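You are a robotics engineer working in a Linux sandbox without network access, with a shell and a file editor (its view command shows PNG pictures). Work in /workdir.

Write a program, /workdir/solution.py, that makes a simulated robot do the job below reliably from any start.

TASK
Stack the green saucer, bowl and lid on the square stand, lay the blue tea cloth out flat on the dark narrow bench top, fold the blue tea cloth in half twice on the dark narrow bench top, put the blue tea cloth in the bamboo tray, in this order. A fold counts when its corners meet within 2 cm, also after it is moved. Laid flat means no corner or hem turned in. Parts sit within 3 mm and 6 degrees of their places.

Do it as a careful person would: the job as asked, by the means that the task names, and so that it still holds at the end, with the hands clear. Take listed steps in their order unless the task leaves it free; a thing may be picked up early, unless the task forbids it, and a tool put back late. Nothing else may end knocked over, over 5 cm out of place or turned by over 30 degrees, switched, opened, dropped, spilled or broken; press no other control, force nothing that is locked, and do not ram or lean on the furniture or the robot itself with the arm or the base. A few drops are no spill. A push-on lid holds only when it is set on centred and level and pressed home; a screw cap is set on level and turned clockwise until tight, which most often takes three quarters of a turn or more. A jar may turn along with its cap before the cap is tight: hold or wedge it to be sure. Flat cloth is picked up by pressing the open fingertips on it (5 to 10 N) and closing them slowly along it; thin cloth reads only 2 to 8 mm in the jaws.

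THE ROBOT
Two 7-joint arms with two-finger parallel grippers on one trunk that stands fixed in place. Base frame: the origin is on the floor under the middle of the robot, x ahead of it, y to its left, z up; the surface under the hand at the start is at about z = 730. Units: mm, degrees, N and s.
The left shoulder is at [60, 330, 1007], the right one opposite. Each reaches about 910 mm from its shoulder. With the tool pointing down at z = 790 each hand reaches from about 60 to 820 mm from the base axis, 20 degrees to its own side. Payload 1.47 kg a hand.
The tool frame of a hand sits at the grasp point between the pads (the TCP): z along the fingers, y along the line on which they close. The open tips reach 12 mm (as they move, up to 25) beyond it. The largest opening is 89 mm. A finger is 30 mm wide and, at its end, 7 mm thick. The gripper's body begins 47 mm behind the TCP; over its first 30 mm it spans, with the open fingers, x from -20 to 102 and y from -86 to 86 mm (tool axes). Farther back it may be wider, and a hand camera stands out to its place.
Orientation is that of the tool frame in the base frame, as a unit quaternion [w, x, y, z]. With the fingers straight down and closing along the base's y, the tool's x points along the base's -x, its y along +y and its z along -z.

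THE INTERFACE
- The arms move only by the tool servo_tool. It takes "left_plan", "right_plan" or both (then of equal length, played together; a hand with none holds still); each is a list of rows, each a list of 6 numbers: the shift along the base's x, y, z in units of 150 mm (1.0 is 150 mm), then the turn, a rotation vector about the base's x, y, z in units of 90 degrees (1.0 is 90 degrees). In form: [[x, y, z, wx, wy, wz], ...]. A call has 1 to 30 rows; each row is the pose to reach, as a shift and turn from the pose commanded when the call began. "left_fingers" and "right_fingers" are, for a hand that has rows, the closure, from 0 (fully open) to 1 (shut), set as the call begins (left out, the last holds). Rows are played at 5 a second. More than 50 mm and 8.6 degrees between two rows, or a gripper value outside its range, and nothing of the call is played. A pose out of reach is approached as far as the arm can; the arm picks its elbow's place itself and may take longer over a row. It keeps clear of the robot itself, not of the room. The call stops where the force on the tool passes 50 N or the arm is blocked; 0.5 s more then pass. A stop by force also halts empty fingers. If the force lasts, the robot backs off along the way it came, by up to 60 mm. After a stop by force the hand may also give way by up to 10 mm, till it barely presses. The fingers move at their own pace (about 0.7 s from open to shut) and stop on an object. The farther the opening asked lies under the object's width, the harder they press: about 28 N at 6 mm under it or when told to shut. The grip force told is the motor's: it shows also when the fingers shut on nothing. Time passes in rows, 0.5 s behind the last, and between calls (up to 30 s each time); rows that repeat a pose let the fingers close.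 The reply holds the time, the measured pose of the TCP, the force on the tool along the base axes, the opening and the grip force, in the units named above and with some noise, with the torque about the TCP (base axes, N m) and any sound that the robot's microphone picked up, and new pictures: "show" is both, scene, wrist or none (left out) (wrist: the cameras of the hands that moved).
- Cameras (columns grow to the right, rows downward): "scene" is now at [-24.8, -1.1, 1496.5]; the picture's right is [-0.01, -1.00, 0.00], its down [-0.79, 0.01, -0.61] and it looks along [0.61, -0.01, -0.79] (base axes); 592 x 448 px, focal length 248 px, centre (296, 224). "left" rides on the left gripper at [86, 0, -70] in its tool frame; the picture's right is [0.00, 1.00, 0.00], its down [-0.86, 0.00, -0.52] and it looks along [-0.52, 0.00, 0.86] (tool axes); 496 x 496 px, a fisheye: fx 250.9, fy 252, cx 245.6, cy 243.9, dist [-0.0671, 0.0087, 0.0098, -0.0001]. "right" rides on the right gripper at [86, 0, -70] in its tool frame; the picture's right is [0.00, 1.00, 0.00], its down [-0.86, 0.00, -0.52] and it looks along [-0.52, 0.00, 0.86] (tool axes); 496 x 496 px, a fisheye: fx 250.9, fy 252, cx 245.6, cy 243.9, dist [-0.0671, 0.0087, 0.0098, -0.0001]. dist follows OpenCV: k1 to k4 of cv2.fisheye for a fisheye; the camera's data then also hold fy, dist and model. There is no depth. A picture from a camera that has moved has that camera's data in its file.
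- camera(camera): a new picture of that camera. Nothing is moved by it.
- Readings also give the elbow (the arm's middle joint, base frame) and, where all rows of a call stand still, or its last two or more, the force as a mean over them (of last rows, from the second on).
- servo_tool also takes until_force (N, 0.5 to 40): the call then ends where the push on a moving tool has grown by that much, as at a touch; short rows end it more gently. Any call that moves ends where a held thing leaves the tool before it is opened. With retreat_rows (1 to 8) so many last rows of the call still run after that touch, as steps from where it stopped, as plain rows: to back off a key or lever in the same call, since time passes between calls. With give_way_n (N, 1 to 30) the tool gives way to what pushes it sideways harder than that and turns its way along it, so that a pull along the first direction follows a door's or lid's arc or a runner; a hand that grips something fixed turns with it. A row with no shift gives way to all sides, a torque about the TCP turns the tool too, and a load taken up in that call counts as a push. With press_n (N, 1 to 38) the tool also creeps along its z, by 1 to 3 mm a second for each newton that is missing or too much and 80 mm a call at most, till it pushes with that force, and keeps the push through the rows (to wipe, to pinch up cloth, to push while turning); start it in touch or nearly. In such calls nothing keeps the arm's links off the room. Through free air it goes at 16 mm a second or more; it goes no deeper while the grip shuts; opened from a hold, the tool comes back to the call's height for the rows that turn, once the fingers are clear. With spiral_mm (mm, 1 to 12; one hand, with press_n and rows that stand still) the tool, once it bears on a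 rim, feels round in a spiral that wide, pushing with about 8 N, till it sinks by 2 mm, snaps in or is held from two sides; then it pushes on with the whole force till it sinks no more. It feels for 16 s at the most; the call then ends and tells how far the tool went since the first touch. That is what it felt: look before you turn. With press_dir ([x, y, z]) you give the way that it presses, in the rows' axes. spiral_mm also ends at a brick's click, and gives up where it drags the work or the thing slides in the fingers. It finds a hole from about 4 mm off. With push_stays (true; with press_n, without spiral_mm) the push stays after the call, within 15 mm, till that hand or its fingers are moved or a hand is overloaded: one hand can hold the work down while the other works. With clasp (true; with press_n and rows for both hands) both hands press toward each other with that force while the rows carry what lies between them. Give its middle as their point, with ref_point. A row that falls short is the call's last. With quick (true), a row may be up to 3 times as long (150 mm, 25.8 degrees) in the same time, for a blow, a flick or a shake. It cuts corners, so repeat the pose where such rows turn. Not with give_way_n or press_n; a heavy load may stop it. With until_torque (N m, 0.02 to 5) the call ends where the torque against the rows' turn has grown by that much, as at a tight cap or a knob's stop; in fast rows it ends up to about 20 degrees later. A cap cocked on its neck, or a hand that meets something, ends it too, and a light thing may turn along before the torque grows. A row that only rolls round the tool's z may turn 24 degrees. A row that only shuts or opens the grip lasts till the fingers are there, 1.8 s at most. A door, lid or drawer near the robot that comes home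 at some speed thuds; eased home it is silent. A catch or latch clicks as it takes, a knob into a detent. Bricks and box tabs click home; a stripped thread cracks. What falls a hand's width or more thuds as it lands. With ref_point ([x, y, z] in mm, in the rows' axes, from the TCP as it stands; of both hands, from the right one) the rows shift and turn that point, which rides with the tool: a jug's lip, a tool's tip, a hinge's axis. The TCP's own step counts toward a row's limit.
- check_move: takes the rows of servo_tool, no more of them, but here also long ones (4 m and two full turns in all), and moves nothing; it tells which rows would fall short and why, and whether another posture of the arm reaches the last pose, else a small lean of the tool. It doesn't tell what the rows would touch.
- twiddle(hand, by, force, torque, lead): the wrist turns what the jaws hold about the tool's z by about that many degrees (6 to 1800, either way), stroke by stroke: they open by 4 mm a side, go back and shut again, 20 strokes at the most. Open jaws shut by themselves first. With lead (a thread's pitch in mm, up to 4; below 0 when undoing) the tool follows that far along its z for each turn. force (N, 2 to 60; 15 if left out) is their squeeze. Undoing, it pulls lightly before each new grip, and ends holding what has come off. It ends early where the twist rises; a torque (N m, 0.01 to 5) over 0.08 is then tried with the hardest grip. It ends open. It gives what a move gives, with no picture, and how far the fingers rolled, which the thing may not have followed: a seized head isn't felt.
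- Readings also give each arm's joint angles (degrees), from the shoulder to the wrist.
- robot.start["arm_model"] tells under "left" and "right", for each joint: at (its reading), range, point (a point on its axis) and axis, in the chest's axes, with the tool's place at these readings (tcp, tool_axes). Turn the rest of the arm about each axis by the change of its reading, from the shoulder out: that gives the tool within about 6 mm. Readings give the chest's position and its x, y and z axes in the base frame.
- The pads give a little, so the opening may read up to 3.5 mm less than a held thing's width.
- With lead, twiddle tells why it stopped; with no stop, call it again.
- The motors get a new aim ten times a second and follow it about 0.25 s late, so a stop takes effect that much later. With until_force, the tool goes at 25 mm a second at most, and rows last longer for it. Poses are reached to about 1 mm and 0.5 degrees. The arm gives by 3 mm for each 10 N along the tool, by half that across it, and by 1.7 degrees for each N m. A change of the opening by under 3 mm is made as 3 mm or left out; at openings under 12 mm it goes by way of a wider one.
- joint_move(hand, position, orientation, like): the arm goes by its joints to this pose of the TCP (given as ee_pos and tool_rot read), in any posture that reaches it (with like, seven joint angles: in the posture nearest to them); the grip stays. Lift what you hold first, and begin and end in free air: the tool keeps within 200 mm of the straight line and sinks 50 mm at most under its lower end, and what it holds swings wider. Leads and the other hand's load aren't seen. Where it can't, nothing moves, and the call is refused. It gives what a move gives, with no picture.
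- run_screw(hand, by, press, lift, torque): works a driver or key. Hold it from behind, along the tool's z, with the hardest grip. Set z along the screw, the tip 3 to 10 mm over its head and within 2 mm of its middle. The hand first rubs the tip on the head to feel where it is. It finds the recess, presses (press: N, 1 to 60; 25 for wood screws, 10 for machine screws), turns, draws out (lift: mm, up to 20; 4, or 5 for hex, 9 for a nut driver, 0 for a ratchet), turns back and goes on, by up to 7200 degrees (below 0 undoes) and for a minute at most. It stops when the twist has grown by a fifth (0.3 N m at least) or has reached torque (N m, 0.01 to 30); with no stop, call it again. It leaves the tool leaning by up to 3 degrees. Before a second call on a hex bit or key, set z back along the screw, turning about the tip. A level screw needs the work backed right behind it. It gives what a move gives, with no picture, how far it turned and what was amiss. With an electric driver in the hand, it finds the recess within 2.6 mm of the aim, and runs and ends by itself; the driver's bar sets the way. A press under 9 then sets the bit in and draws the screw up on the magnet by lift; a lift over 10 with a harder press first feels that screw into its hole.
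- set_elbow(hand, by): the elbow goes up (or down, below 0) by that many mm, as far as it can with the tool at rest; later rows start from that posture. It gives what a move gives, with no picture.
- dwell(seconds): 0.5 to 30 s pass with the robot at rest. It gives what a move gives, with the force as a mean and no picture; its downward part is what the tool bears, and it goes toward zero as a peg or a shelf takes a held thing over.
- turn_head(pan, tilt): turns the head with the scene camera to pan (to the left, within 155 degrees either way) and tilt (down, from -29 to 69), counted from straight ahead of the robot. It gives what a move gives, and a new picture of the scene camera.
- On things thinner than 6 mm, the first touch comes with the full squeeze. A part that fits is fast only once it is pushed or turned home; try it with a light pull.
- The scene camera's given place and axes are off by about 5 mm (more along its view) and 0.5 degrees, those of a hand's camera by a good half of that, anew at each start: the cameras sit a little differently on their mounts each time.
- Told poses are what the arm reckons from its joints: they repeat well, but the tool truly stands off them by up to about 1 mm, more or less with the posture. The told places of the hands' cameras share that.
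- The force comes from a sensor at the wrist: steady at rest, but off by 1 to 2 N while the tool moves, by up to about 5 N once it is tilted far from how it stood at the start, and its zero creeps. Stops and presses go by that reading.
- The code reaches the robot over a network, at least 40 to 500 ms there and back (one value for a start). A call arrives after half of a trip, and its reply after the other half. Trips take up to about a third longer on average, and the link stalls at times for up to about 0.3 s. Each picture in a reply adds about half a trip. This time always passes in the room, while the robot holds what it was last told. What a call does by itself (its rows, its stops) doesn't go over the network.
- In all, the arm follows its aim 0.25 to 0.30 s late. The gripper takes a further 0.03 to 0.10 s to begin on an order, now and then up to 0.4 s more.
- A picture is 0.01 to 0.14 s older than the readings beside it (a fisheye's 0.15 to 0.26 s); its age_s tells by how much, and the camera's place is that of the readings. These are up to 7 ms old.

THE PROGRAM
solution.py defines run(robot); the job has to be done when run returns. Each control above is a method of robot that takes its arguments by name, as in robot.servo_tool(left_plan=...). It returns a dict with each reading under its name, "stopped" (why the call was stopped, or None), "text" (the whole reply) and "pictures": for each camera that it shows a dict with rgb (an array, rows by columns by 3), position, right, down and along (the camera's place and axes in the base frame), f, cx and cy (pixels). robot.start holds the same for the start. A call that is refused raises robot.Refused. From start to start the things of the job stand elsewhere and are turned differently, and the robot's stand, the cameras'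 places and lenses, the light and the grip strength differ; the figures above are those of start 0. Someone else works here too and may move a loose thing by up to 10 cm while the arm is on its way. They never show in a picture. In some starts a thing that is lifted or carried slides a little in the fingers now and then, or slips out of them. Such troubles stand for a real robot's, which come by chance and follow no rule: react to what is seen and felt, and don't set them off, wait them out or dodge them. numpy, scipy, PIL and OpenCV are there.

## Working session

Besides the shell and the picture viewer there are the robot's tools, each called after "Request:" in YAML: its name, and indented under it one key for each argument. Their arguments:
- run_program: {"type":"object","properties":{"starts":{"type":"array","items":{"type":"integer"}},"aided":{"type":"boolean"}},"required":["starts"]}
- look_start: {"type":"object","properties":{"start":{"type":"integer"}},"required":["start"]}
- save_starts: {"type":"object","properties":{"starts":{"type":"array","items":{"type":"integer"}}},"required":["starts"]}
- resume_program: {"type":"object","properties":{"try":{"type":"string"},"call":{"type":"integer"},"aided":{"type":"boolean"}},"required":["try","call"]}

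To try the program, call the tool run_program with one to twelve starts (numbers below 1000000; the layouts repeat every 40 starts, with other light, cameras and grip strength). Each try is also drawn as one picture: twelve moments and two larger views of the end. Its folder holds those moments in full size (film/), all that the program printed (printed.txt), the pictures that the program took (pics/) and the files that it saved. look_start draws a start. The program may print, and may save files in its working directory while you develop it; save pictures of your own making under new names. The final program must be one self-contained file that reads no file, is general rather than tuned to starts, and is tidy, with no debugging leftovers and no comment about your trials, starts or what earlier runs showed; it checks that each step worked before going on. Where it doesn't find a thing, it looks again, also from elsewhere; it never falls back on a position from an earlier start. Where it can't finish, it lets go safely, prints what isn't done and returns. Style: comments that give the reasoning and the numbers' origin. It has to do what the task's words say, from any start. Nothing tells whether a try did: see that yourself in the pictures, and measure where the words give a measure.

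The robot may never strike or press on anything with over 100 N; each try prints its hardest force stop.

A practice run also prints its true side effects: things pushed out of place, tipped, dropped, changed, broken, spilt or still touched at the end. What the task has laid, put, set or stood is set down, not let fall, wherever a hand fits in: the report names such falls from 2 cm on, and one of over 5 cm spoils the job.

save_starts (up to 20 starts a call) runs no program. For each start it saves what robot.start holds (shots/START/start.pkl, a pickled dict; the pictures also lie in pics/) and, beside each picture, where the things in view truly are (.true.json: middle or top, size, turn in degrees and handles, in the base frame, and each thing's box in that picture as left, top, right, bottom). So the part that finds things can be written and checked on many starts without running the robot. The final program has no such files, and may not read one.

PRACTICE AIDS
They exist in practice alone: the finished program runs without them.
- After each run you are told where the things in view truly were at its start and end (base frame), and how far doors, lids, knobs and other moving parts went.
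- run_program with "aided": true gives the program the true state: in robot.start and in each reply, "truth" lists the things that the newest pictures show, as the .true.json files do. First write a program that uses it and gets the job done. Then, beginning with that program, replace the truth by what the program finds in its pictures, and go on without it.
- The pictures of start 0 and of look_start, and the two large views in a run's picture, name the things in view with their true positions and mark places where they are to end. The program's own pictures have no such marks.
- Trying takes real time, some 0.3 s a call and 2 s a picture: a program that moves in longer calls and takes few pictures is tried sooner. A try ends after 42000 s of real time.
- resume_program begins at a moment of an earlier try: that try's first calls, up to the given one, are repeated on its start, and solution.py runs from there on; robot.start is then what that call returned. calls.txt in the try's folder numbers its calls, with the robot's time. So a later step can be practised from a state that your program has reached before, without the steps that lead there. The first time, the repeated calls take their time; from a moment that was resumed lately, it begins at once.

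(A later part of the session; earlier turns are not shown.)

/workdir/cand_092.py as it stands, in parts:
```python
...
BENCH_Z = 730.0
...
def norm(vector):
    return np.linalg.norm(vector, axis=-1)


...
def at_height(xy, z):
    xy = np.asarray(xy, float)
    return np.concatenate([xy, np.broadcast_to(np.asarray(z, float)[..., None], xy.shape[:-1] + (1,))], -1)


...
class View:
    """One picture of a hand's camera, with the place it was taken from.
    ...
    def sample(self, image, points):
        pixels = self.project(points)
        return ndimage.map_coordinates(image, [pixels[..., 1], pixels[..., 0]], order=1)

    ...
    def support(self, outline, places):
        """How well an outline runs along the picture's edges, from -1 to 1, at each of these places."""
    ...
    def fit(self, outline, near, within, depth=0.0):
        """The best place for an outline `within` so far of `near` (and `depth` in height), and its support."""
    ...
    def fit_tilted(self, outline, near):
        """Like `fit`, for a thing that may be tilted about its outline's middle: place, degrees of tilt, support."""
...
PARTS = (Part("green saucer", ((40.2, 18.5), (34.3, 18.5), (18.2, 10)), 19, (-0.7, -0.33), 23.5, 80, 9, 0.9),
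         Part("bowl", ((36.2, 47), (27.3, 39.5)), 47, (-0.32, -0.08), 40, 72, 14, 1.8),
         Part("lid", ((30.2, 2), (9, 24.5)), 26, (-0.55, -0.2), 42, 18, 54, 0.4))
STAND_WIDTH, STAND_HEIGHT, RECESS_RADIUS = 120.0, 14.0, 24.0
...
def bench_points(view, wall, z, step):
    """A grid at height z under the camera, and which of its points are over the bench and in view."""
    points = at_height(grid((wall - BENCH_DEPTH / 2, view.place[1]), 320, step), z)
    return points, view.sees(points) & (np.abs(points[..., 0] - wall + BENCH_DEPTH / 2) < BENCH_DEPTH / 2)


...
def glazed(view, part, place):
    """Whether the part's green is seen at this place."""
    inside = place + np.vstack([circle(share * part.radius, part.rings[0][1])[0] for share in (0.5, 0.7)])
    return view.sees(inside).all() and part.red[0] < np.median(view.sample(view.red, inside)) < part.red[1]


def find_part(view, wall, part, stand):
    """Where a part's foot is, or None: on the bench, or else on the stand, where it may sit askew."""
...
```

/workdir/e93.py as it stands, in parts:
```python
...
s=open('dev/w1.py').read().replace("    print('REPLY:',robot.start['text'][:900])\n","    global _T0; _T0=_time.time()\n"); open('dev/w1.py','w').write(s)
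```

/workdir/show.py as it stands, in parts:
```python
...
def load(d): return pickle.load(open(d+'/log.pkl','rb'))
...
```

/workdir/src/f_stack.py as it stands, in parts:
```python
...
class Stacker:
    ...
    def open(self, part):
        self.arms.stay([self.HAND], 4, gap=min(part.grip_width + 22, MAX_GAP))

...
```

```bash
cd /workdir && cat runs/099_start427/dev.txt | cut -c1-200; cat src/f_stack.py | sed -n 1,215p
```

```text
VARIANT 0 427
   HAND green saucer rel err along 0.4 across -0.8 z 0.9 tilt 0.9 0.63 slid [-0.4 -0.2 -0.9]
   down 1.0
   check [-0.7 -0.9  9. ] 0.7
   last look bowl 26 [-8.   3.5  5.8] 0.17
   HAND bowl rel err along 1.1 across -1.1 z -1.1 tilt 0.6 0.65 slid [-1.3 -0.3  1.1]
   down -0.9
   check [-0.3  0.1 14. ] 0.76
   [74] stopped in row 8 (left hand): the held thing left the tool; the commanded pose is now the measured one
   hover err [ 0.5  2.9 -2.9] 0.57
   last look lid 15 [-0.9 -0.7  2.2] 0.49
   last look lid 0 [ -1.5  13.9 -10.6] 0.31
   hover err [ 0.3  2.  -1.8] 0.57
   last look lid 0 [-2.1  9.6 -6.8] 0.34
   hover err [ 0.1  2.6 -2.8] 0.58
   last look lid 0 [-0.6  9.5 -6. ] 0.26
   hover err [ -3.7 -82.5  62.1] 0.43
   hover err [ -3.9 -81.4  60.3] 0.41
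   hover err [  3.8 -74.7  50.2] 0.43
   hover err [  9.6 -84.6  60.9] 0.42
 #148 END     gap 40.2 39.8 | 768,8,1 742,120,1 881,114,1 794,-67,1 top54 op0.30 stack 1.4/0 1.4/0 76.2/22 real 245


# ---------------------------------------------------------------- stacking

class Stacker:
    """Stacks the parts with the left hand, on whose side they stand."""

    HAND = "left"
    CENTRED = 2.4       # of the 3 mm allowed; the rest is left for the measurement's error
    LEVEL = 4.0         # of the 6 degrees allowed
    PAST = 68.0         # with the TCP so far past the stand's middle, the camera sees it beside the held part

    def __init__(self, bench):
        self.bench = bench
        self.arms = bench.arms
        self.stacked = []
        self.in_hand = None     # the held part's foot in the tool frame
        self.grip = None        # the pose at which it was gripped

    def holds(self, part):
        return abs(self.arms.gap(self.HAND) - part.grip_width) < 4.5

    @staticmethod
    def gripping(part, place, yaw, lean):
        """The pose at which the hand holds a part whose foot is at `place`."""
        p = pose(place, place[2] + part.grip_height, yaw, lean)
        p[:3] += TIP * axes_of(p)[:, 2]
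        return p

    def carrying(self, foot, yaw):
        """The pose that brings the held part's foot to this place. Only want of reach tilts it."""
        turn = yaw - self.grip[3]
        lean = self.grip[4:] @ [unit(turn), unit(turn + 90)]
        p = within_reach(self.HAND, pose(foot, foot[2], yaw, lean))
        p[:3] += foot - (tcp_of(p) + axes_of(p) @ self.in_hand)
        return p

    def pick_up(self, part):
        """Grip the part where it is seen from just above. Returns whether it is held."""
        bench, arms, hand = self.bench, self.arms, self.HAND
        place, opening = bench.parts[part], min(part.grip_width + 22, MAX_GAP)
        # The part stays level only if the hand keeps its lean, so lean enough for both ends of the way.
        lean = max((lean_to_reach(hand, p[:2], 790) for p in (place, bench.stand.place)), key=norm)
        # A lean about the line of the jaws keeps them at one height.
        liked = bearing(lean) + 15 if norm(lean) > 2 else 90
        yaw = bench.best_yaw(hand, lambda yaw: [self.gripping(part, place, yaw, lean)], liked, gap=opening, ignore=part)
        bench.travel(hand, raised(self.gripping(part, place, yaw, lean), 75), gap=opening)
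        view = bench.picture(hand)
        seen, support = view.fit(part.outline, place, 12)
        if support < 0.6:
            seen, _, support = view.fit_tilted(part.outline, place)
        dev_pick(part, seen, support)  # DEV
        if support < 0.5:
            return False
        bench.parts[part] = seen
        self.grip = self.gripping(part, seen, yaw, lean)
        self.in_hand = (seen - tcp_of(self.grip)) @ axes_of(self.grip)
        # It may be moved while the hand comes down, and a finger on its rim would tip it unfelt. So look again
        # with the fingertips 7 mm over it, and once more before the jaws shut.
        for rise in (part.height + 7 + TIP - short_by(opening) - part.grip_height, 0):
            if arms.go(hand, raised(self.grip, rise), step=10, hold=1, until_force=8):
                break
            now, _, support = bench.picture(hand).fit_tilted(part.outline, seen)
            dev_last(part, rise, now - seen, support)  # DEV
            if support < 0.4 or norm((now - seen)[:2]) > 8:
                break
        else:
            # 6 mm under its width is the full grip; shut further, empty fingers would grow down into the bench.
            arms.stay([hand], 4, gap=max(part.grip_width - 9, 12))
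            if self.holds(part):
                return True
        self.let_go(part)
        return False

    def open(self, part):
        self.arms.stay([self.HAND], 4, gap=min(part.grip_width + 22, MAX_GAP))

    def let_go(self, part):
        self.open(part)
        self.arms.go(self.HAND, within_reach(self.HAND, raised(self.arms.at[self.HAND], 60)))

    def clearance(self, part, start, end):
        """The lowest height of the held part's foot that clears all that stands along a way."""
        way = np.linspace(start[:2], end[:2], 30)
        things = [(self.bench.stand.place, STAND_WIDTH / np.sqrt(2), STAND_HEIGHT)] + [
            (place, other.radius, other.height) for other, place in self.bench.parts.items() if other is not part]
        return 12 + max([BENCH_Z] + [place[2] + height for place, radius, height in things
                                     if norm(way - place[:2]).min() < radius + part.radius + 30])

    def carry(self, part, xy, liked):
        """Bring the held part over a place, as low as each leg of the way allows: if it slips, it falls little."""
        bench, hand = self.bench, self.HAND
        start = self.arms.at[hand][:2]
        z = self.clearance(part, xy, xy)
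        yaw = bench.best_yaw(hand, lambda yaw: [self.carrying(np.append(xy, z), yaw)], liked,
                             gap=part.grip_width, ignore=part)
        way = np.linspace(start, xy, 20)
        last_low = [p for p in way[1:] if self.clearance(part, start, p) < z - 20][-1:]
        for p in last_low:
            target = self.carrying(np.append(p, self.clearance(part, start, p)), self.arms.at[hand][3])
            if bench.room(hand, target, part.grip_width, part) > 10:
                bench.travel(hand, target, z=target[2], step=25)
        if self.holds(part):
            z = self.clearance(part, self.arms.at[hand], xy)
            target = self.carrying(np.append(xy, z), yaw)
            bench.travel(hand, target, z=target[2], step=25)
        return z, yaw

    def lower(self, part, foot, yaw, doubt=0):
        """Lower the held part until it touches. Returns how far above `foot` that was.

        `doubt` is how much higher or lower than thought it may hang in the fingers."""
        self.arms.go(self.HAND, self.carrying(foot + [0, 0, 11 + doubt], yaw), step=20, hold=1)
        self.arms.go(self.HAND, self.carrying(foot - [0, 0, 8 + doubt], yaw), step=1.2, until_force=3)
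        self.bench.parts[part] = foot
        return self.arms.at[self.HAND][2] - self.carrying(foot, yaw)[2]

    def put_aside(self, part, place):
        if self.holds(part):
            self.lower(part, place, self.carry(part, place[:2], self.arms.at[self.HAND][3])[1], doubt=10)

    def sees_stand(self, view):
        """Whether the stand is about where it was; notes its exact place."""
        stand = self.bench.stand
        place, support = view.fit(square(STAND_WIDTH, stand.yaw, STAND_HEIGHT), stand.place, 9)
        if support > 0.25 and not self.stacked:
            # The bare recess is a sharper mark than the sides.
            place = max((place, support), view.fit(stand_outline(stand.yaw), place, 2), key=lambda fit: fit[1])[0]
        dev_stand(place, support)  # DEV
        if support > 0.25:
            self.follow_stand(Square(place, stand.yaw))
        return support > 0.25

    def follow_stand(self, stand):
        for part in self.stacked:
            self.bench.parts[part] = self.bench.parts[part] + stand.place - self.bench.stand.place
        self.bench.stand = stand

    def locate_stand(self):
        """Find the stand anew. Once its recess is covered, the topmost part leads to it."""
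        bench = self.bench

        def find(view):
            if not self.stacked:
                return find_stand(view, bench.wall)
            top = self.stacked[-1]
            place, support = view.fit(top.outline, bench.stand.place + [0, 0, top.seat], 115)
            sides = fit_square(view, lambda yaw: square(STAND_WIDTH, yaw, STAND_HEIGHT), place, np.arange(0, 90, 2.0), 3)
            return best_of([sides], 0.25) if support > 0.5 else None

        self.follow_stand(bench.search(self.HAND, "stand", find, bench.stand.place))

    def under(self):
        """The places on which the next part has to be centred: the stand and the part below."""
        return [self.bench.stand.place] + [self.bench.parts[part] for part in self.stacked[-1:]]

    @staticmethod
    def find_held(part, view, gripped):
        """The held part's foot, its tilt and the fit's support. It may have slid down the pads by up to 25 mm."""
        fits = []
        for slid in (0, 10, 20):
            fits.append(view.fit_tilted(part.outline, gripped - [0, 0, slid]))
            if fits[-1][2] > 0.53:      # a true fit has 0.55 or more
                break
        return max(fits, key=lambda fit: fit[2])

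    def set_down(self, part, spare_place):
        """Put the held part on its seat. Returns whether it sank into it."""
        bench, arms, hand = self.bench, self.arms, self.HAND
        for _ in range(3):
            z, yaw = self.carry(part, bench.stand.place[:2] + self.PAST * unit(90), 90)
            if not self.holds(part):
                return False
            view = bench.picture(hand)
            if self.sees_stand(view):
                break
            self.locate_stand()
        else:
            raise Failed("the stand could not be made out from close by")

        # The part may have slid in the fingers. Measured in one picture with its seat, the camera's errors cancel.
        now = arms.measured(hand)
        foot, tilt, support = self.find_held(part, view, tcp_of(now) + axes_of(now) @ self.in_hand)
        dev_hand(part, foot, tilt, support, yaw, (foot - tcp_of(now)) @ axes_of(now) - self.in_hand)  # DEV
        self.in_hand = (foot - tcp_of(now)) @ axes_of(now) + [part.lip, 0, 0]
        if support < 0.45 or tilt > self.LEVEL + 1:
            # The grip keeps a tilt; on the bare bench the part rights itself.
            print(f"The {part.name} has slid in the fingers; setting it down to take it anew.")
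            self.put_aside(part, spare_place)
            return False

        # First up by as much as it has slid down, and only then over the stack.
        seat = np.append(np.mean(self.under(), axis=0)[:2], BENCH_Z + part.seat)
        arms.go(hand, *(self.carrying(np.append(place[:2], z), yaw) for place in (foot, seat)), step=20)
        if not self.holds(part):
            return False
        high = self.lower(part, seat, yaw)
        dprint('   down %.1f' % high)  # DEV
        if high < 3:
            return True
        # It bears on the rim of its 5 mm deep recess, which has 1.5 mm of play: circle lightly till it drops in.
        radii = np.concatenate([np.linspace(1, 3, 12), np.linspace(3, 0, 6)])
        arms.go(hand, *[arms.at[hand] + [*(r * unit(60 * i)), 0, 0, 0, 0] for i, r in enumerate(radii)], press_n=2.5)
        self.open(part)
        bench.parts[part], tilt, support = bench.picture(hand).fit_tilted(part.outline, seat)
        dprint('   tilt %.1f %.2f' % (tilt, support))  # DEV
        return support > 0.4 and tilt < self.LEVEL

    def centred(self, part, within=CENTRED):
        """Whether the part sits in the middle, seen from straight above where heights don't distort."""
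        bench = self.bench
        view = bench.look(self.HAND, bench.stand.place, 850, 90, ahead=0)
        if not self.sees_stand(view):
            return False
        place, support = view.fit(part.outline, bench.stand.place + [0, 0, part.seat], 8)
```

```bash
cd /workdir && python - <<'E'
import pickle,numpy as np
L=pickle.load(open('runs/099_start427/log.pkl','rb'))
for e in L:
    if e['n']<55: continue
    t=e['truth'].get('brewing bowl lid'); s=e['state']
    print(e['n'],list(e['pictures']),t and (t['centre'],t['tilt']),s['left_ee_pos'],s['left_finger_gap'],s['left_contact_force'])
E
```

```text
58 ['left'] ([569.0, 234.0, 743.0], 0) [725.3, 268.2, 809.5] 71.4 [-0.3, 0.1, -0.9]
65 ['left'] ([569.0, 234.0, 743.0], 0) [724.6, 285.7, 875.0] 88.9 [0.0, -0.2, -0.2]
67 ['left'] ([569.0, 234.0, 743.0], 0) [567.6, 235.0, 847.0] 40.6 [-0.6, 0.5, -0.3]
69 ['left'] ([569.0, 234.0, 743.0], 0) [568.2, 234.7, 786.3] 40.6 [-0.2, 0.1, 0.1]
71 ['left'] ([569.0, 234.0, 743.0], 0) [568.9, 234.5, 771.8] 40.6 [-0.3, 0.2, 0.3]
78 ['left'] ([721.0, 275.0, 753.0], 22) [569.1, 267.3, 964.7] 40.2 [-0.5, 0.1, -0.1]
80 ['left'] ([721.0, 275.0, 753.0], 22) [659.6, 312.2, 964.4] 40.2 [-0.4, 0.4, -0.2]
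82 ['left'] ([721.0, 275.0, 753.0], 22) [660.0, 452.5, 964.9] 40.2 [-0.4, 0.2, 0.0]
84 ['left'] ([721.0, 275.0, 753.0], 22) [720.5, 275.0, 856.7] 40.2 [-0.4, 0.3, 0.2]
86 ['left'] ([721.0, 275.0, 753.0], 22) [721.3, 277.5, 794.3] 40.2 [-0.7, 0.1, -0.1]
88 ['left'] ([721.0, 275.0, 753.0], 22) [721.1, 277.7, 779.1] 40.2 [-0.5, 0.2, 0.1]
92 ['left'] ([721.0, 275.0, 753.0], 22) [721.3, 310.3, 965.3] 40.2 [-0.4, 0.1, -0.2]
94 ['left'] ([721.0, 275.0, 753.0], 22) [659.9, 312.6, 964.9] 40.2 [-0.3, 0.5, -0.1]
96 ['left'] ([721.0, 275.0, 753.0], 22) [659.8, 452.4, 965.1] 40.2 [-0.6, 0.1, 0.0]
98 ['left'] ([721.0, 275.0, 753.0], 22) [721.3, 275.1, 855.9] 40.2 [-0.5, 0.3, -0.1]
100 ['left'] ([721.0, 275.0, 753.0], 22) [721.2, 276.8, 794.7] 40.2 [-0.2, 0.0, -0.3]
102 ['left'] ([721.0, 275.0, 753.0], 22) [721.3, 276.8, 779.6] 40.2 [-0.4, 0.0, 0.0]
106 ['left'] ([721.0, 275.0, 753.0], 22) [721.0, 309.4, 965.1] 40.2 [-0.5, 0.0, -0.1]
108 ['left'] ([721.0, 275.0, 753.0], 22) [659.6, 312.2, 965.1] 40.2 [-0.3, 0.0, -0.4]
110 ['left'] ([721.0, 275.0, 753.0], 22) [659.9, 452.4, 964.7] 40.2 [-0.6, -0.2, 0.0]
112 ['left'] ([721.0, 275.0, 753.0], 22) [720.8, 275.4, 855.8] 40.2 [-0.2, 0.0, -0.4]
114 ['left'] ([721.0, 275.0, 753.0], 22) [721.1, 277.7, 794.0] 40.2 [-0.1, 0.0, -0.5]
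116 ['left'] ([721.0, 275.0, 753.0], 22) [720.9, 277.5, 778.9] 40.2 [-0.2, 0.1, -0.1]
120 ['left'] ([721.0, 275.0, 753.0], 22) [720.9, 310.1, 965.5] 40.2 [-0.4, -0.2, -0.4]
122 ['left'] ([721.0, 275.0, 753.0], 22) [659.8, 312.1, 964.8] 40.2 [-0.4, -0.1, -0.1]
124 ['left'] ([721.0, 275.0, 753.0], 22) [712.7, 204.5, 908.7] 40.2 [-0.3, 0.2, -0.1]
126 ['left'] ([721.0, 275.0, 753.0], 22) [712.4, 237.3, 965.1] 40.2 [-0.4, 0.2, 0.0]
128 ['left'] ([721.0, 275.0, 753.0], 22) [659.3, 312.1, 964.6] 40.2 [-0.3, 0.0, 0.0]
130 ['left'] ([721.0, 275.0, 753.0], 22) [712.1, 204.1, 910.4] 40.2 [-0.1, 0.3, -0.2]
132 ['left'] ([721.0, 275.0, 753.0], 22) [712.0, 237.0, 964.9] 40.2 [-0.1, 0.1, -0.4]
134 ['left'] ([721.0, 275.0, 753.0], 22) [659.5, 312.3, 964.8] 40.2 [0.0, 0.1, -0.2]
136 ['left'] ([721.0, 275.0, 753.0], 22) [711.2, 203.4, 912.8] 40.2 [-0.2, 0.1, -0.1]
138 ['left'] ([721.0, 275.0, 753.0], 22) [711.0, 235.9, 965.2] 40.2 [-0.4, 0.1, -0.5]
140 ['left'] ([721.0, 275.0, 753.0], 22) [723.0, 188.7, 911.8] 40.2 [-0.4, 0.2, -0.3]
142 ['left'] ([721.0, 275.0, 753.0], 22) [722.5, 220.9, 964.9] 40.2 [-0.1, 0.1, -0.5]
144 ['left'] ([721.0, 275.0, 753.0], 22) [659.6, 312.1, 964.7] 40.2 [-0.2, -0.3, -0.1]
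```

```bash
cd /workdir && python - <<'E'
import pickle,numpy as np,cv2
L={e['n']:e for e in pickle.load(open('runs/099_start427/log.pkl','rb'))}
im=lambda n: cv2.imdecode(np.frombuffer(L[n]['pictures']['left']['rgb'],np.uint8),1)[...,::-1]
cv2.imwrite('v/l427.png',np.vstack([np.hstack([im(n) for n in r]) for r in((80,82,84),(86,88,124))]))
E
sed -n 215,250p src/f_stack.py; sed -n '/    def fit(self/,/^# ------/p' src/b_view.py; sed -n '1,/^def find_tray/p' src/c_find.py | head -150; sed -n '/^def find_part/,/^def /p' src/c_find.py
```

```text
        place, support = view.fit(part.outline, bench.stand.place + [0, 0, part.seat], 8)
        dprint('   check', np.round(place - bench.stand.place, 1), round(support, 2))  # DEV
        bench.parts[part] = place
        return support > 0.5 and all(norm((place - other)[:2]) < within for other in self.under())

    def stack(self, part):
        bench, spare_place = self.bench, None
        for _ in range(8):
            if self.pick_up(part):
                if spare_place is None:
                    spare_place = np.append(bench.parts[part][:2], BENCH_Z)
                try:
                    seated = self.set_down(part, spare_place)
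                except Failed:
                    self.put_aside(part, spare_place)
                    raise
                finally:
                    self.let_go(part)
                if seated and self.centred(part):
                    self.stacked.append(part)
                    return
            bench.parts[part] = bench.search_part(part)
        raise Failed(f"the {part.name} could not be centred on the stand")

    def push_heading(self, wanted):
        """The way square to the stand's side that is best to push on, and the nearest way to `wanted` that it can go.

        It doesn't turn as long as the push through its middle passes between the two fingertips.
        """
        square_on = wanted + wrap(self.bench.stand.yaw - wanted, 90)
        return square_on, square_on + np.clip(wanted - square_on, -25, 25)

    def push_stand(self, goal):
        """Slide the stand with its stack to a place. Returns whether it got there."""
        bench, arms, hand, gap = self.bench, self.arms, self.HAND, 85
        for _ in range(3):
    def fit(self, outline, near, within, depth=0.0):
        """The best place for an outline `within` so far of `near` (and `depth` in height), and its support."""
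        step = max(norm(near - self.place) / 160, 1.1)    # a pixel and a half: finer than an edge is wide
        places = np.vstack([at_height(grid(near, within, step).reshape(-1, 2), near[2] + dz)
                            for dz in np.linspace(-depth, depth, 2 * int(depth / step) + 1)])
        best = places[np.argmax(self.support(outline, places))]
        free = np.eye(3)[:3 if depth else 2]
        shift, support = climb(lambda s: self.support(outline, best + s @ free), np.full(len(free), step))
        return best + shift @ free, support

    def fit_tilted(self, outline, near):
        """Like `fit`, for a thing that may be tilted about its outline's middle: place, degrees of tilt, support."""
        middle = outline[0].mean(axis=0)

        def turned(tilt):
            turn = Rotation.from_rotvec([*tilt, 0], degrees=True)
            return turn.apply(outline[0] - middle) + middle, turn.apply(outline[1])

        best = near, 0.0, -1.0
        for tilt in [np.zeros(2), *(10 * unit(np.arange(0, 360, 60)).T)]:
            place = self.fit(turned(tilt), near, 10, depth=6)[0]
            change, support = climb(lambda c: self.support(turned(tilt + c[3:]), place + c[:3]), [1, 1, 1, 3, 3])
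            if support > best[2] and abs(place[2] + change[2] - near[2]) < 12:
                best = place + change[:3], norm(tilt + change[3:]), support
            if support > 0.63:      # as good as a true fit gets
                break
        return best


def climb(score, steps):
    """The change of some parameters, from zero, that gives the nearest peak of a score; and that peak."""
    simplex = np.vstack([np.zeros(len(steps)), np.diag(steps)])
    found = minimize(lambda change: -score(change), simplex[0], method="Nelder-Mead",
                     options={"initial_simplex": simplex, "xatol": 0.03, "fatol": 1e-4})
    return found.x, -found.fun


def circle(radius, z):
    """An outline: its points and their tangents."""
    angles = np.arange(0, 360, 6)
    return at_height(radius * unit(angles).T, z), at_height(unit(angles + 90).T, 0)


def square(width, yaw, z):
    sides = np.repeat(yaw + np.arange(0, 360, 90), 30)
    along = np.tile(np.linspace(-0.42, 0.42, 30), 4)    # short of the corners, which may be rounded
    return at_height(width * (unit(sides) / 2 + along * unit(sides + 90)).T, z), at_height(unit(sides + 90).T, 0)


def joined(*outlines):
    return tuple(np.concatenate(column) for column in zip(*outlines))


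# ---------------------------------------------------------------- finding the rigid things

class Part(NamedTuple):
    """A round part. Heights count from its foot."""
    name: str
    rings: tuple        # (radius, height) of the circles that show from above, the widest first
    height: float
    red: tuple          # range of its glaze's ln(R/G); the bench has about +0.2
    grip_height: float  # of the TCP: the pads on the rim or the knob, the fingertips off the seat
    grip_width: float
    seat: float         # of its foot above the bench, once it is stacked
    lip: float          # seen aslant in the fingers, its thick lip makes it look this much too far away

    @property
    def radius(self):
        return self.rings[0][0]

    @property
    def outline(self):
        return joined(*(circle(*ring) for ring in self.rings))


PARTS = (Part("green saucer", ((40.2, 18.5), (34.3, 18.5), (18.2, 10)), 19, (-0.7, -0.33), 23.5, 80, 9, 0.9),
         Part("bowl", ((36.2, 47), (27.3, 39.5)), 47, (-0.32, -0.08), 40, 72, 14, 1.8),
         Part("lid", ((30.2, 2), (9, 24.5)), 26, (-0.55, -0.2), 42, 18, 54, 0.4))
STAND_WIDTH, STAND_HEIGHT, RECESS_RADIUS = 120.0, 14.0, 24.0
TRAY_WIDTH, TRAY_INSIDE, TRAY_HEIGHT = 190.0, 180.0, 18.0


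class Square(NamedTuple):
    """Where the stand or the tray is: the middle of its foot, and its yaw."""
    place: np.ndarray
    yaw: float


def stand_outline(yaw):
    return joined(square(STAND_WIDTH, yaw, STAND_HEIGHT), circle(RECESS_RADIUS, STAND_HEIGHT))


def tray_outline(yaw):
    """Both edges of the rim: either one alone would be mistaken for the other."""
    return joined(square(TRAY_WIDTH, yaw, TRAY_HEIGHT), square(TRAY_INSIDE, yaw, TRAY_HEIGHT))


def find_wall(view):
    """The x at which the bench's brown ends at the grey wall, or None."""
    xs = np.arange(50.0, 1200.0)
    points = np.stack(np.meshgrid(xs, view.place[1] + np.arange(-80, 81, 4), [BENCH_Z], indexing="ij"), -1)
    brown = np.cumsum((view.sample(view.warm, points) > 0.15).mean(axis=(1, 2)))
    ends = np.arange(int(BENCH_DEPTH), len(xs) - 30)
    before = (brown[ends] - brown[ends - int(BENCH_DEPTH)]) / BENCH_DEPTH
    behind = (brown[ends + 30] - brown[ends]) / 30
    best = np.argmax(before - behind)
    return xs[ends[best]] if before[best] - behind[best] > 0.45 else None


def find_edge(view, near):
    """The x of the bench's front edge, seen from above the bench wherever nothing lies across it; else `near`."""
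    xs = near + np.arange(-25, 25, 0.5)
    points = at_height(np.stack(np.meshgrid(xs, view.place[1] + np.arange(-150, 151, 3), indexing="ij"), -1), BENCH_Z)
    warm = view.sample(view.warm, points)
    bare = view.sees(points).all(0) & (warm[-16:].min(0) > 0.15) & (np.abs(warm[:16]).max(0) < 0.15)
    if bare.sum() < 10:
        return near
    profile = warm[:, bare].mean(1)
    return xs[np.argmax(profile > (profile[:16].mean() + profile[-16:].mean()) / 2)]


def bench_points(view, wall, z, step):
    """A grid at height z under the camera, and which of its points are over the bench and in view."""
    points = at_height(grid((wall - BENCH_DEPTH / 2, view.place[1]), 320, step), z)
    return points, view.sees(points) & (np.abs(points[..., 0] - wall + BENCH_DEPTH / 2) < BENCH_DEPTH / 2)


def blobs(mask, points, least, most):
    """The points of each patch whose area lies in this range."""
    cell = (points[1, 0, 0] - points[0, 0, 0]) ** 2
    labels, count = ndimage.label(ndimage.binary_fill_holes(ndimage.binary_opening(mask)))
    areas = np.bincount(labels.ravel()) * cell
    return [points[labels == i] for i in range(1, count + 1) if least < areas[i] < most]


def fit_square(view, outline_at, near, yaws, within):
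    """The best Square near a place, of these yaws and then refined, and its support."""
    places = at_height(grid(near, within, 1.5).reshape(-1, 2), BENCH_Z)
    supports = np.array([view.support(outline_at(yaw), places) for yaw in yaws])
    yaw, place = (values[i] for values, i in zip((yaws, places), np.unravel_index(supports.argmax(), supports.shape)))
    change, support = climb(lambda c: view.support(outline_at(yaw + c[2]), place + [c[0], c[1], 0]), [1.0, 1.0, 1.0])
    return Square(place + [change[0], change[1], 0], yaw + change[2]), support


def find_stand(view, wall):
    """The stand's wood is much like the bench's, so it is found by its recess and then by its sides."""
    points, free = bench_points(view, wall, BENCH_Z, 2.0)
    free &= view.sample(view.warm, points + [0, 0, STAND_HEIGHT]) > 0.3
    rings = np.zeros(free.shape)
    rings[free] = view.support(tuple(part[::2] for part in circle(RECESS_RADIUS, STAND_HEIGHT)), points[free])
    peaks = np.flatnonzero((rings == ndimage.maximum_filter(rings, 15)) & (rings > 0.12))
    fits = [fit_square(view, stand_outline, points.reshape(-1, 3)[i], np.arange(0, 90, 2.0), 1.5)
            for i in peaks[np.argsort(-rings.flat[peaks])[:4]]]
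    return best_of(fits, 0.3)


def find_tray(view, wall):
def find_part(view, wall, part, stand):
    """Where a part's foot is, or None: on the bench, or else on the stand, where it may sit askew."""
    points, free = bench_points(view, wall, BENCH_Z + part.rings[0][1], 2.0)
    green = free & (view.sample(view.red, points) < -0.02) & (view.sample(view.blue, points) < 0.02)
    area = np.pi * part.radius ** 2
    fits = [view.fit(part.outline, np.append(patch.mean(0)[:2], BENCH_Z), 16)
            for patch in blobs(green, points, 0.35 * area, 1.7 * area)]
    # A part's own outline has a support of 0.63 or more, and that of another part seldom over 0.55.
    found = best_of([fit for fit in fits if glazed(view, part, fit[0]) and norm(fit[0] - stand) > 70], 0.55)
    if found is None:
        starts = (view.fit(part.outline, stand + [0, 0, z], 60)[0] for z in (part.seat, STAND_HEIGHT))
        fits = [view.fit_tilted(part.outline, start)[::2] for start in starts]
        found = best_of([fit for fit in fits if glazed(view, part, fit[0]) and fit[0][2] > BENCH_Z + 3], 0.55)
    return found


def best_of(fits, least):
```

View /workdir/v/l427.png

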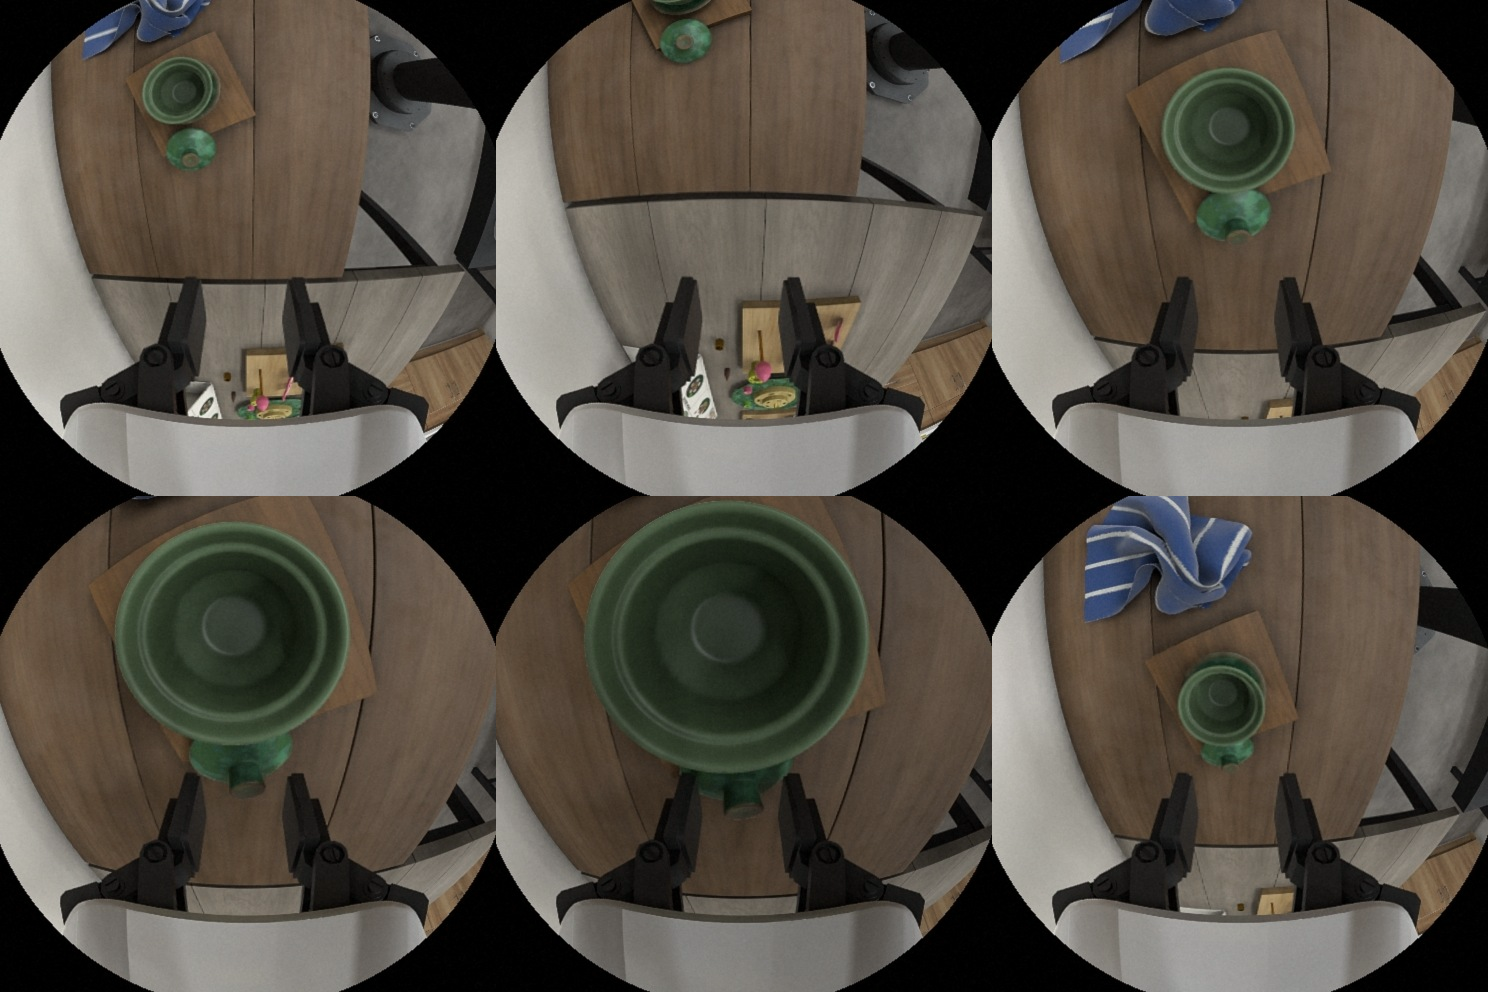

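```bash
cd /workdir && sed -n '/^def best_of/,/^# ----/p' cand_092.py; cat > fp.py <<'E'
import pickle,numpy as np,cv2,sys,time
exec(open(sys.argv[1]).read())
np.set_printoptions(precision=1,suppress=True,linewidth=200)
d='runs/099_start427/'
L={e['n']:e for e in pickle.load(open(d+'log.pkl','rb'))}; S=pickle.load(open(d+'states.pkl','rb'))
def view(n):
    p=dict(L[n]['pictures']['left']); p['rgb']=cv2.imdecode(np.frombuffer(p['rgb'],np.uint8),1); return View(p,S[n]['offset']['left'])
part=PARTS[2]; true=np.array([721,275,740.])
for n in (78,80,82,92,94,96,106,120,122,126,128,132,142):
    v=view(n); t=time.time(); f=find_part(v,S[n]['wall'],part,np.array(S[n]['stand'][0])); t=time.time()-t
    a=v.fit(part.outline,true-[0,0,10],16); b=v.fit_tilted(part.outline,true)
    c=v.fit(part.outline,np.array(S[n]['stand'][0])+[0,0,7],105)
    print(n,f,'%.1fs'%t,'| level %s %.2f'%a,'| tilted %s %.0f %.2f'%b,glazed(v,part,b[0]),'| wide %s %.2f'%c)
E
python fp.py cand_092.py; sed -n '/STACKED/,$p' runs/099_start406/dev.txt | sed 's/gap [0-9. ]*|//' | grep -v -E "pulled|x [0-9]+ lean" | cut -c1-190
```

```text
def best_of(fits, least):
    found, support = max(fits, key=lambda fit: fit[1], default=(None, 0))
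    return found if support > least else None


# ---------------------------------------------------------------- finding the cloth
78 None 1.0s | level [725.  280.1 730. ] 0.34 | tilted [727.3 278.9 728.1] 19 0.57 True | wide [740.5 203.3 737. ] 0.37
80 None 1.1s | level [721.7 280.5 730. ] 0.43 | tilted [720.8 275.1 742.5] 23 0.77 True | wide [721.6 278.6 737. ] 0.47
82 [721.7 274.5 737.5] 0.9s | level [722.9 273.5 730. ] 0.53 | tilted [721.6 274.7 738.1] 24 0.76 True | wide [721.5 275.7 737. ] 0.51
92 None 0.9s | level [720.3 280.4 730. ] 0.44 | tilted [721.1 275.6 740.6] 21 0.74 True | wide [720.2 279.  737. ] 0.46
94 None 1.2s | level [722.1 281.1 730. ] 0.45 | tilted [720.4 275.1 743.7] 23 0.77 True | wide [721.9 278.2 737. ] 0.48
96 [720.9 275.2 738.7] 0.8s | level [721.8 275.3 730. ] 0.51 | tilted [720.9 275.3 738.7] 23 0.75 True | wide [720.3 277.7 737. ] 0.51
106 [726.1 198.2 756. ] 0.5s | level [720.7 280.5 730. ] 0.42 | tilted [721.1 276.  738.7] 20 0.70 True | wide [727.8 196.7 737. ] 0.45
120 None 0.9s | level [722.2 276.6 730. ] 0.45 | tilted [721.  275.4 741.9] 22 0.75 True | wide [720.6 279.  737. ] 0.46
122 None 0.9s | level [721.7 280.7 730. ] 0.47 | tilted [720.9 275.2 742.1] 22 0.78 True | wide [721.3 278.5 737. ] 0.49
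126 None 1.1s | level [720.9 282.3 730. ] 0.32 | tilted [721.6 279.6 731.7] 21 0.52 True | wide [768.3 112.  737. ] 0.34
128 None 1.0s | level [721.5 280.7 730. ] 0.43 | tilted [720.6 274.9 743.9] 23 0.77 True | wide [721.2 278.7 737. ] 0.45
132 [723.2 190.  793.4] 1.0s | level [721.7 282.9 730. ] 0.32 | tilted [722.  280.8 730. ] 21 0.53 True | wide [768.  112.5 737. ] 0.34
142 None 1.1s | level [722.4 277.1 730. ] 0.30 | tilted [722.2 272.9 740.5] 1 0.30 True | wide [723.5 200.2 737. ] 0.34
STACKED #76 edge 398 lane -160 196 stack 0.0/0 0.0/0 1.0/0
 #78 see      614,22,1 609,139,1 636,106,43 679,-36,1 top66 op0.25 | d 165 203 w 118 113 dent 26.5
  fetch [-113.  -31.] 0
 #86 see      510,-6,9 491,124,2 554,75,33 591,-56,1 top55 op0.31 | d 205 229 w 131 209 dent 70.6
pairs 1.86(0.4 0.8 175/270) 1.62(0.2 0.8 185/223) 1.56(0.2 0.8 242/270) 1.51(0.8 0.5 152/270) 1.41(0.2 0.8 179/215)
  pull [588.  87. 281.] [ 566.  -42. -217.] to 270
 #98 see      488,-28,3 468,119,2 559,124,9 611,-76,1 top52 op0.45 | d 199 139 w 211 248 dent 34.2
pairs 1.95(0.7 0.8 148/270) 1.87(0.4 0.7 266/270) 1.51(0.8 0.4 265/270) 1.41(0.7 0.4 219/270) 1.11(0.8 0.4 126/135)
   awkward 80
   awkward 2
  take [561. 127. 274.   0.  -0.] [ 570.  -60. -317.    0.    0.]
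 #106 pinched  489,-29,4 466,120,3 560,128,12 607,-73,2 top49 op0.42 
 #108 taut     536,-91,112 495,113,198 548,122,279 573,-72,230 top308 op0.20 
 #117 opened   379,-133,-18 402,133,2 534,123,10 587,-53,16 top46 op0.67 
 #124 see      499,-139,13 518,128,2 654,119,7 711,-54,17 top41 op0.73 | d 209 251 w 278 245 dent 30.5
  fetch [-75.  21.] 0
 #137 see      429,-125,10 453,146,2 590,132,6 676,-79,15 top24 op0.81 | d 198 294 w 276 257 dent 27.9
pairs 2.23(0.8 0.9 196/270) 1.62(0.9 0.1 278/270) 1.60(0.9 0.9 279/270) 0.90(0.1 0.8 232/245)
   awkward 55
  fetch [-18.   5.] -90
 #145 see      374,90,7 525,157,1 641,48,6 501,-127,15 top27 op0.71 L 165 159 224 252 D 270 285 | d 195 274 w 287 200 dent 40.9
pairs 2.51(0.8 0.8 219/270) 1.64(0.1 0.8 240/254) 1.37(0.8 0.1 304/270) 1.00(0.8 0.1 139/148) 0.58(0.1 0.1 275/270)
  pull [531. 136. 326.] [ 664.   21. -234.] to 270
 #159 see      368,31,4 459,165,1 631,147,5 591,-85,15 top31 op0.69 L 162 173 236 252 D 287 283 | d 249 238 w 182 268 dent 26.3
pairs 2.09(0.6 0.8 219/270) 1.46(0.1 0.6 255/262) 1.44(0.1 0.8 302/270) 1.16(0.8 0.4 172/185) 1.01(0.8 0.1 302/270)
  pull [474. 146. 326.] [ 655.  131. -171.] to 270
 #173 see      371,26,6 450,169,1 643,161,11 602,-75,15 top31 op0.71 L 163 193 240 252 D 304 288 | d 246 247 w 183 269 dent 26.4
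pairs 2.50(0.8 0.9 234/270) 1.74(0.1 0.8 250/259) 1.30(0.9 0.4 173/184) 0.98(0.4 0.1 240/254)
   awkward 39
   awkward 2
  take [627. 149.  82.  -1.  -6.] [ 581.  -45. -293.    2.    6.]
 #179 pinched  383,1,10 474,186,2 627,162,0 592,-69,17 top30 op0.67 L 206 155 234 221 D 293 281 
 #181 taut     537,-110,72 529,149,104 545,117,184 573,-118,251 top287 op0.11 
 #190 opened   375,-128,-49 391,137,-37 548,122,0 567,-116,15 top18 op0.69 L 266 162 239 203 D 308 313 
 #196 see      470,-131,13 483,138,2 672,122,1 696,-115,16 top18 op0.82 L 270 190 239 227 D 324 331 | d 215 259 w 280 274 dent 25.9
pairs 1.72(0.4 0.9 222/223) 1.67(0.9 0.9 275/270) 1.61(0.9 0.1 251/265) 0.62(0.1 0.4 252/262)
   awkward 46
   awkward inf
   awkward 65
  fetch [-51.  21.] -89
 #209 see      382,84,11 559,160,2 665,25,1 500,-140,15 top40 op0.74 L 193 172 234 253 D 289 306 | d 226 267 w 301 194 dent 40.0
pairs 2.42(0.7 0.9 205/270) 1.62(0.2 0.7 251/260) 1.50(0.9 0.5 175/193) 1.47(0.7 0.1 227/270) 0.96(0.5 0.2 279/270)
  pull [560. 140. 314.] [ 668.   13. -226.] to 270
 #221 see      410,126,12 682,145,2 687,-71,1 458,-120,15 top17 op0.89 L 273 216 235 251 D 340 347 | d 281 263 w 284 241 dent 24.9
pairs 2.71(0.7 0.9 251/270) 2.51(0.9 0.7 283/270) 1.37(0.1 0.7 234/245) 1.18(0.7 0.1 282/270)
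  pull [670. 130. 273.] [ 673.  -81. -267.] to 270
 #233 see      411,126,12 683,142,2 686,-76,1 457,-120,15 top16 op0.89 L 273 218 234 250 D 341 346 | d 280 263 w 281 243 dent 23.6
pairs 2.78(0.8 0.9 252/270) 2.49(0.9 0.7 283/270) 1.43(0.1 0.8 234/245) 1.15(0.7 0.1 281/270)
   awkward 0
  take [635. 126. 270.   0.  -0.] [ 638.  -85. -266.    0.    0.]
 #240 pinched  430,132,12 672,142,2 677,-77,1 467,-116,15 top17 op0.82 L 242 219 214 251 D 324 330 
 #242 taut     536,135,66 552,140,227 560,-80,231 529,-111,79 top280 op0.09 L 162 220 158 246 D 272 292 
 #251 opened   381,130,-99 570,141,2 552,-76,0 383,-123,-71 top11 op0.64 L 215 218 189 255 D 285 332 
 #258 see      417,135,4 693,140,2 677,-77,1 448,-119,16 top16 op0.94 L 276 218 233 256 D 335 357 | d 284 271 w 287 258 dent 23.8
pairs 2.64(0.9 0.9 282/270) 1.89(0.7 0.9 248/270) 1.38(0.2 0.7 246/254) 0.59(0.9 0.2 281/270)
   awkward 11
  take [438.  87. 174.  11.  -1.] [ 677.   92. -183.   13.    1.]
 #264 pinched  416,113,8 667,143,2 684,-64,1 453,-108,16 top19 op0.86 L 253 208 236 224 D 321 330 
 #266 taut     564,160,245 544,-54,227 578,-117,64 546,133,59 top280 op0.15 L 216 178 252 189 D 331 251 
 #275 opened   557,161,1 574,-62,1 409,-132,-74 389,123,-97 top26 op0.62 L 224 194 257 198 D 337 279 
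 #281 see      680,160,5 686,-56,2 443,-136,1 430,118,16 top25 op0.92 L 216 256 255 254 D 379 310 | d 286 254 w 285 263 dent 16.2
 #293 see      684,167,5 724,-55,1 480,-154,1 439,97,16 top23 op0.94 L 226 263 255 255 D 380 323 | d 281 260 w 285 265 dent 16.5
   WALL #298 right 13 [ 729.  -67.  731. -256.    4.    2.]
   WALL #299 right 12 [ 729.  -66.  861. -256.    7.    3.]
 #304 see      681,172,5 747,-51,1 502,-160,1 446,82,16 top20 op0.93 L 233 268 249 252 D 377 329 | d 276 264 w 281 269 dent 17.4
  fetch [-46.  11.] -18
 #312 see      677,153,5 688,-99,2 437,-125,1 428,125,16 top16 op0.92 L 252 252 251 251 D 367 343 | d 279 252 w 280 270 dent 18.9
pairs 1.75(0.8 0.8 258/270) 1.75(0.8 0.9 259/270) 1.71(0.9 0.3 278/270) 0.64(0.3 0.8 253/258)
   awkward 9
  take [659. -58. 197.   3.  -2.] [ 459.  -75. -185.   11.   -1.]
 #318 pinched  679,142,5 684,-90,4 445,-108,1 429,108,16 top22 op0.85 L 232 240 217 253 D 342 323 
 #320 taut     535,146,68 551,144,226 586,-112,255 531,-110,81 top288 op0.11 L 159 260 182 256 D 323 293 
 #329 opened   384,147,-95 576,147,2 572,-120,6 382,-105,-86 top9 op0.67 L 215 267 212 252 D 342 330 
 #336 see      424,156,3 700,146,2 693,-121,1 438,-99,16 top16 op0.98 L 276 267 256 256 D 386 359 | d 283 277 w 278 279 dent 17.3
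 #348 see      425,157,3 700,145,2 691,-124,1 437,-97,9 top9 op0.99 L 275 269 256 254 D 387 357 | d 282 277 w 283 280 dent 18.8
pairs 1.94(0.9 0.9 281/270) 1.49(0.1 0.9 253/257) 1.42(0.9 0.9 277/270) 0.53(0.9 0.1 285/270)
   awkward 13
  take [441. 108. 173.  11.  -1.] [ 686.   97. -181.   16.    0.]
 #354 pinched  426,137,7 700,139,5 701,-106,1 448,-84,9 top16 op0.87 L 274 245 254 222 D 367 337 
 #356 taut     565,156,249 560,-110,228 542,-129,64 546,130,63 top281 op0.14 L 267 166 259 189 D 341 292 
 #365 opened   570,155,8 585,-107,1 396,-90,-85 382,161,-35 top14 op0.69 L 263 208 256 193 D 315 338 
 #371 see      688,158,7 707,-109,2 432,-90,1 488,159,11 top14 op0.90 L 268 276 255 200 D 356 346 | d 235 285 w 282 270 dent 19.9
pairs 1.25(0.7 0.1 231/244) 1.20(0.9 0.7 276/270) 1.14(0.9 0.9 280/270) 0.52(0.1 0.9 256/259)
   awkward 46
   awkward 0
  take [642. 133.  86.   0.   0.] [ 657.  -94. -268.    0.    0.]
 #377 pinched  670,156,9 696,-109,2 452,-95,1 502,154,11 top14 op0.80 L 266 244 254 168 D 333 327 
 #379 taut     554,161,244 554,-114,229 545,-80,66 535,164,123 top280 op0.11 
 #388 opened   570,158,7 579,-116,1 398,-80,-86 381,166,-26 top14 op0.70 L 274 204 254 192 D 308 346 
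   check [ 0.   1.3 54. ] 0.74
 #400 END      693,159,6 703,-114,2 430,-78,1 497,165,11 top14 op0.90 L 273 275 252 196 D 354 347 stack 0.0/0 0.0/0 1.0/0 real 1824
```

```bash
cd /workdir && sed -n '/^def glazed/,/^def find_part/p' cand_092.py; cat > fp2.py <<'E'
import pickle,numpy as np,cv2,sys,time,glob
exec(open('cand_092.py').read())
np.set_printoptions(precision=1,suppress=True,linewidth=200)
NAME={'green saucer':'green saucer','bowl':'brewing bowl','lid':'brewing bowl lid'}
def cands(view,wall,part,stand):
    points, free = bench_points(view, wall, BENCH_Z + part.rings[0][1], 2.0)
    green = ndimage.binary_fill_holes(free & (view.sample(view.red, points) < -0.02) & (view.sample(view.blue, points) < 0.02))
    feet=at_height(points[...,:2],BENCH_Z+7)
    s=np.zeros(green.shape); s[green]=view.support(part.outline,feet[green])
    pk=np.flatnonzero((s==ndimage.maximum_filter(s,15))&(s>0.12))
    st=[feet.reshape(-1,3)[i] for i in pk[np.argsort(-s.flat[pk])[:4]]]
    return [(k,)+view.fit_tilted(part.outline,x) for k,x in [('p',x) for x in st]+[('s',view.fit(part.outline, stand + [0, 0, z], 60)[0]) for z in (part.seat, STAND_HEIGHT)]]
for d in sorted(glob.glob('runs/099_*')+glob.glob('runs/086_*'))[int(sys.argv[1])::2]:
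    try: L=pickle.load(open(d+'/log.pkl','rb')); S=pickle.load(open(d+'/states.pkl','rb'))
    except: continue
    k=0
    for e in L:
        n=e['n']
        if 'left' not in e['pictures'] or not S[n]['stand'] or e['state']['left_ee_pos'][2]<930 or e['state']['left_ee_pos'][1]<200: continue
        if '427' not in d and k>=2: break
        k+=1
        p=dict(e['pictures']['left']); p['rgb']=cv2.imdecode(np.frombuffer(p['rgb'],np.uint8),1); v=View(p,S[n]['offset']['left'])
        for part in (PARTS if '427' not in d or k<2 else PARTS[2:]):
            t=e['truth'].get(NAME[part.name])
            if not t: continue
            c=[x for x in cands(v,S[n]['wall'],part,np.array(S[n]['stand'][0])) if glazed(v,part,x[1]) and x[1][2]>733]
            ok=[x[3] for x in c if norm(x[1][:2]-t['centre'][:2])<12]; bad=[(round(x[3],2),x[0],round(x[2])) for x in c if norm(x[1][:2]-t['centre'][:2])>=12]
            print(d[5:],n,part.name[-4:],'true %.2f'%max(ok,default=0),'false',*max(bad,default=(0,)),flush=True)
E
(timeout 560 python fp2.py 0 > v/fp0.txt & timeout 560 python fp2.py 1 > v/fp1.txt; wait); cat v/fp0.txt v/fp1.txt | wc -l; grep 427 v/fp[01].txt | cut -d: -f2; cat v/fp0.txt v/fp1.txt | sort -k7 -n -r | head -14
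```

```text
def glazed(view, part, place):
    """Whether the part's green is seen at this place."""
    inside = place + np.vstack([circle(share * part.radius, part.rings[0][1])[0] for share in (0.5, 0.7)])
    return view.sees(inside).all() and part.red[0] < np.median(view.sample(view.red, inside)) < part.red[1]


def find_part(view, wall, part, stand):
160
099_start427 24 ucer true 0.00 false 0
099_start427 24 bowl true -1.00 false 0
099_start427 24 lid true 0.00 false 0.4 p 2
099_start427 48 lid true -1.00 false 0.47 s 13
099_start427 78 lid true 0.00 false 0
099_start427 80 lid true 0.77 false 0.54 s 19
099_start427 82 lid true 0.76 false 0
099_start427 92 lid true 0.74 false 0.47 s 10
099_start427 94 lid true 0.77 false 0.47 s 23
099_start427 96 lid true 0.75 false 0
099_start427 106 lid true 0.70 false 0.56 s 4
099_start427 108 lid true 0.76 false 0.46 s 2
099_start427 110 lid true 0.76 false 0
099_start427 120 lid true 0.75 false 0.54 s 3
099_start427 122 lid true 0.78 false 0.39 s 14
099_start427 126 lid true 0.00 false 0.54 s 27
099_start427 128 lid true 0.77 false 0.48 p 24
099_start427 132 lid true 0.00 false 0.56 s 13
099_start427 134 lid true 0.77 false 0.59 s 16
099_start427 138 lid true 0.54 false 0.51 s 18
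099_start427 142 lid true 0.00 false 0.5 p 22
099_start427 144 lid true 0.78 false 0.49 p 19
099_start427 134 lid true 0.77 false 0.59 s 16
099_start427 132 lid true 0.00 false 0.56 s 13
099_start427 106 lid true 0.70 false 0.56 s 4
099_start427 80 lid true 0.77 false 0.54 s 19
099_start427 126 lid true 0.00 false 0.54 s 27
099_start427 120 lid true 0.75 false 0.54 s 3
086_start333 62 lid true -1.00 false 0.53 s 22
086_start367 65 lid true 0.00 false 0.52 s 5
086_start335 59 lid true 0.00 false 0.52 s 21
099_start427 138 lid true 0.54 false 0.51 s 18
099_start411 24 lid true 0.00 false 0.51 p 16
086_start372 260 lid true 0.74 false 0.51 s 9
099_start427 142 lid true 0.00 false 0.5 p 22
086_start335 24 lid true 0.00 false 0.5 p 16
```

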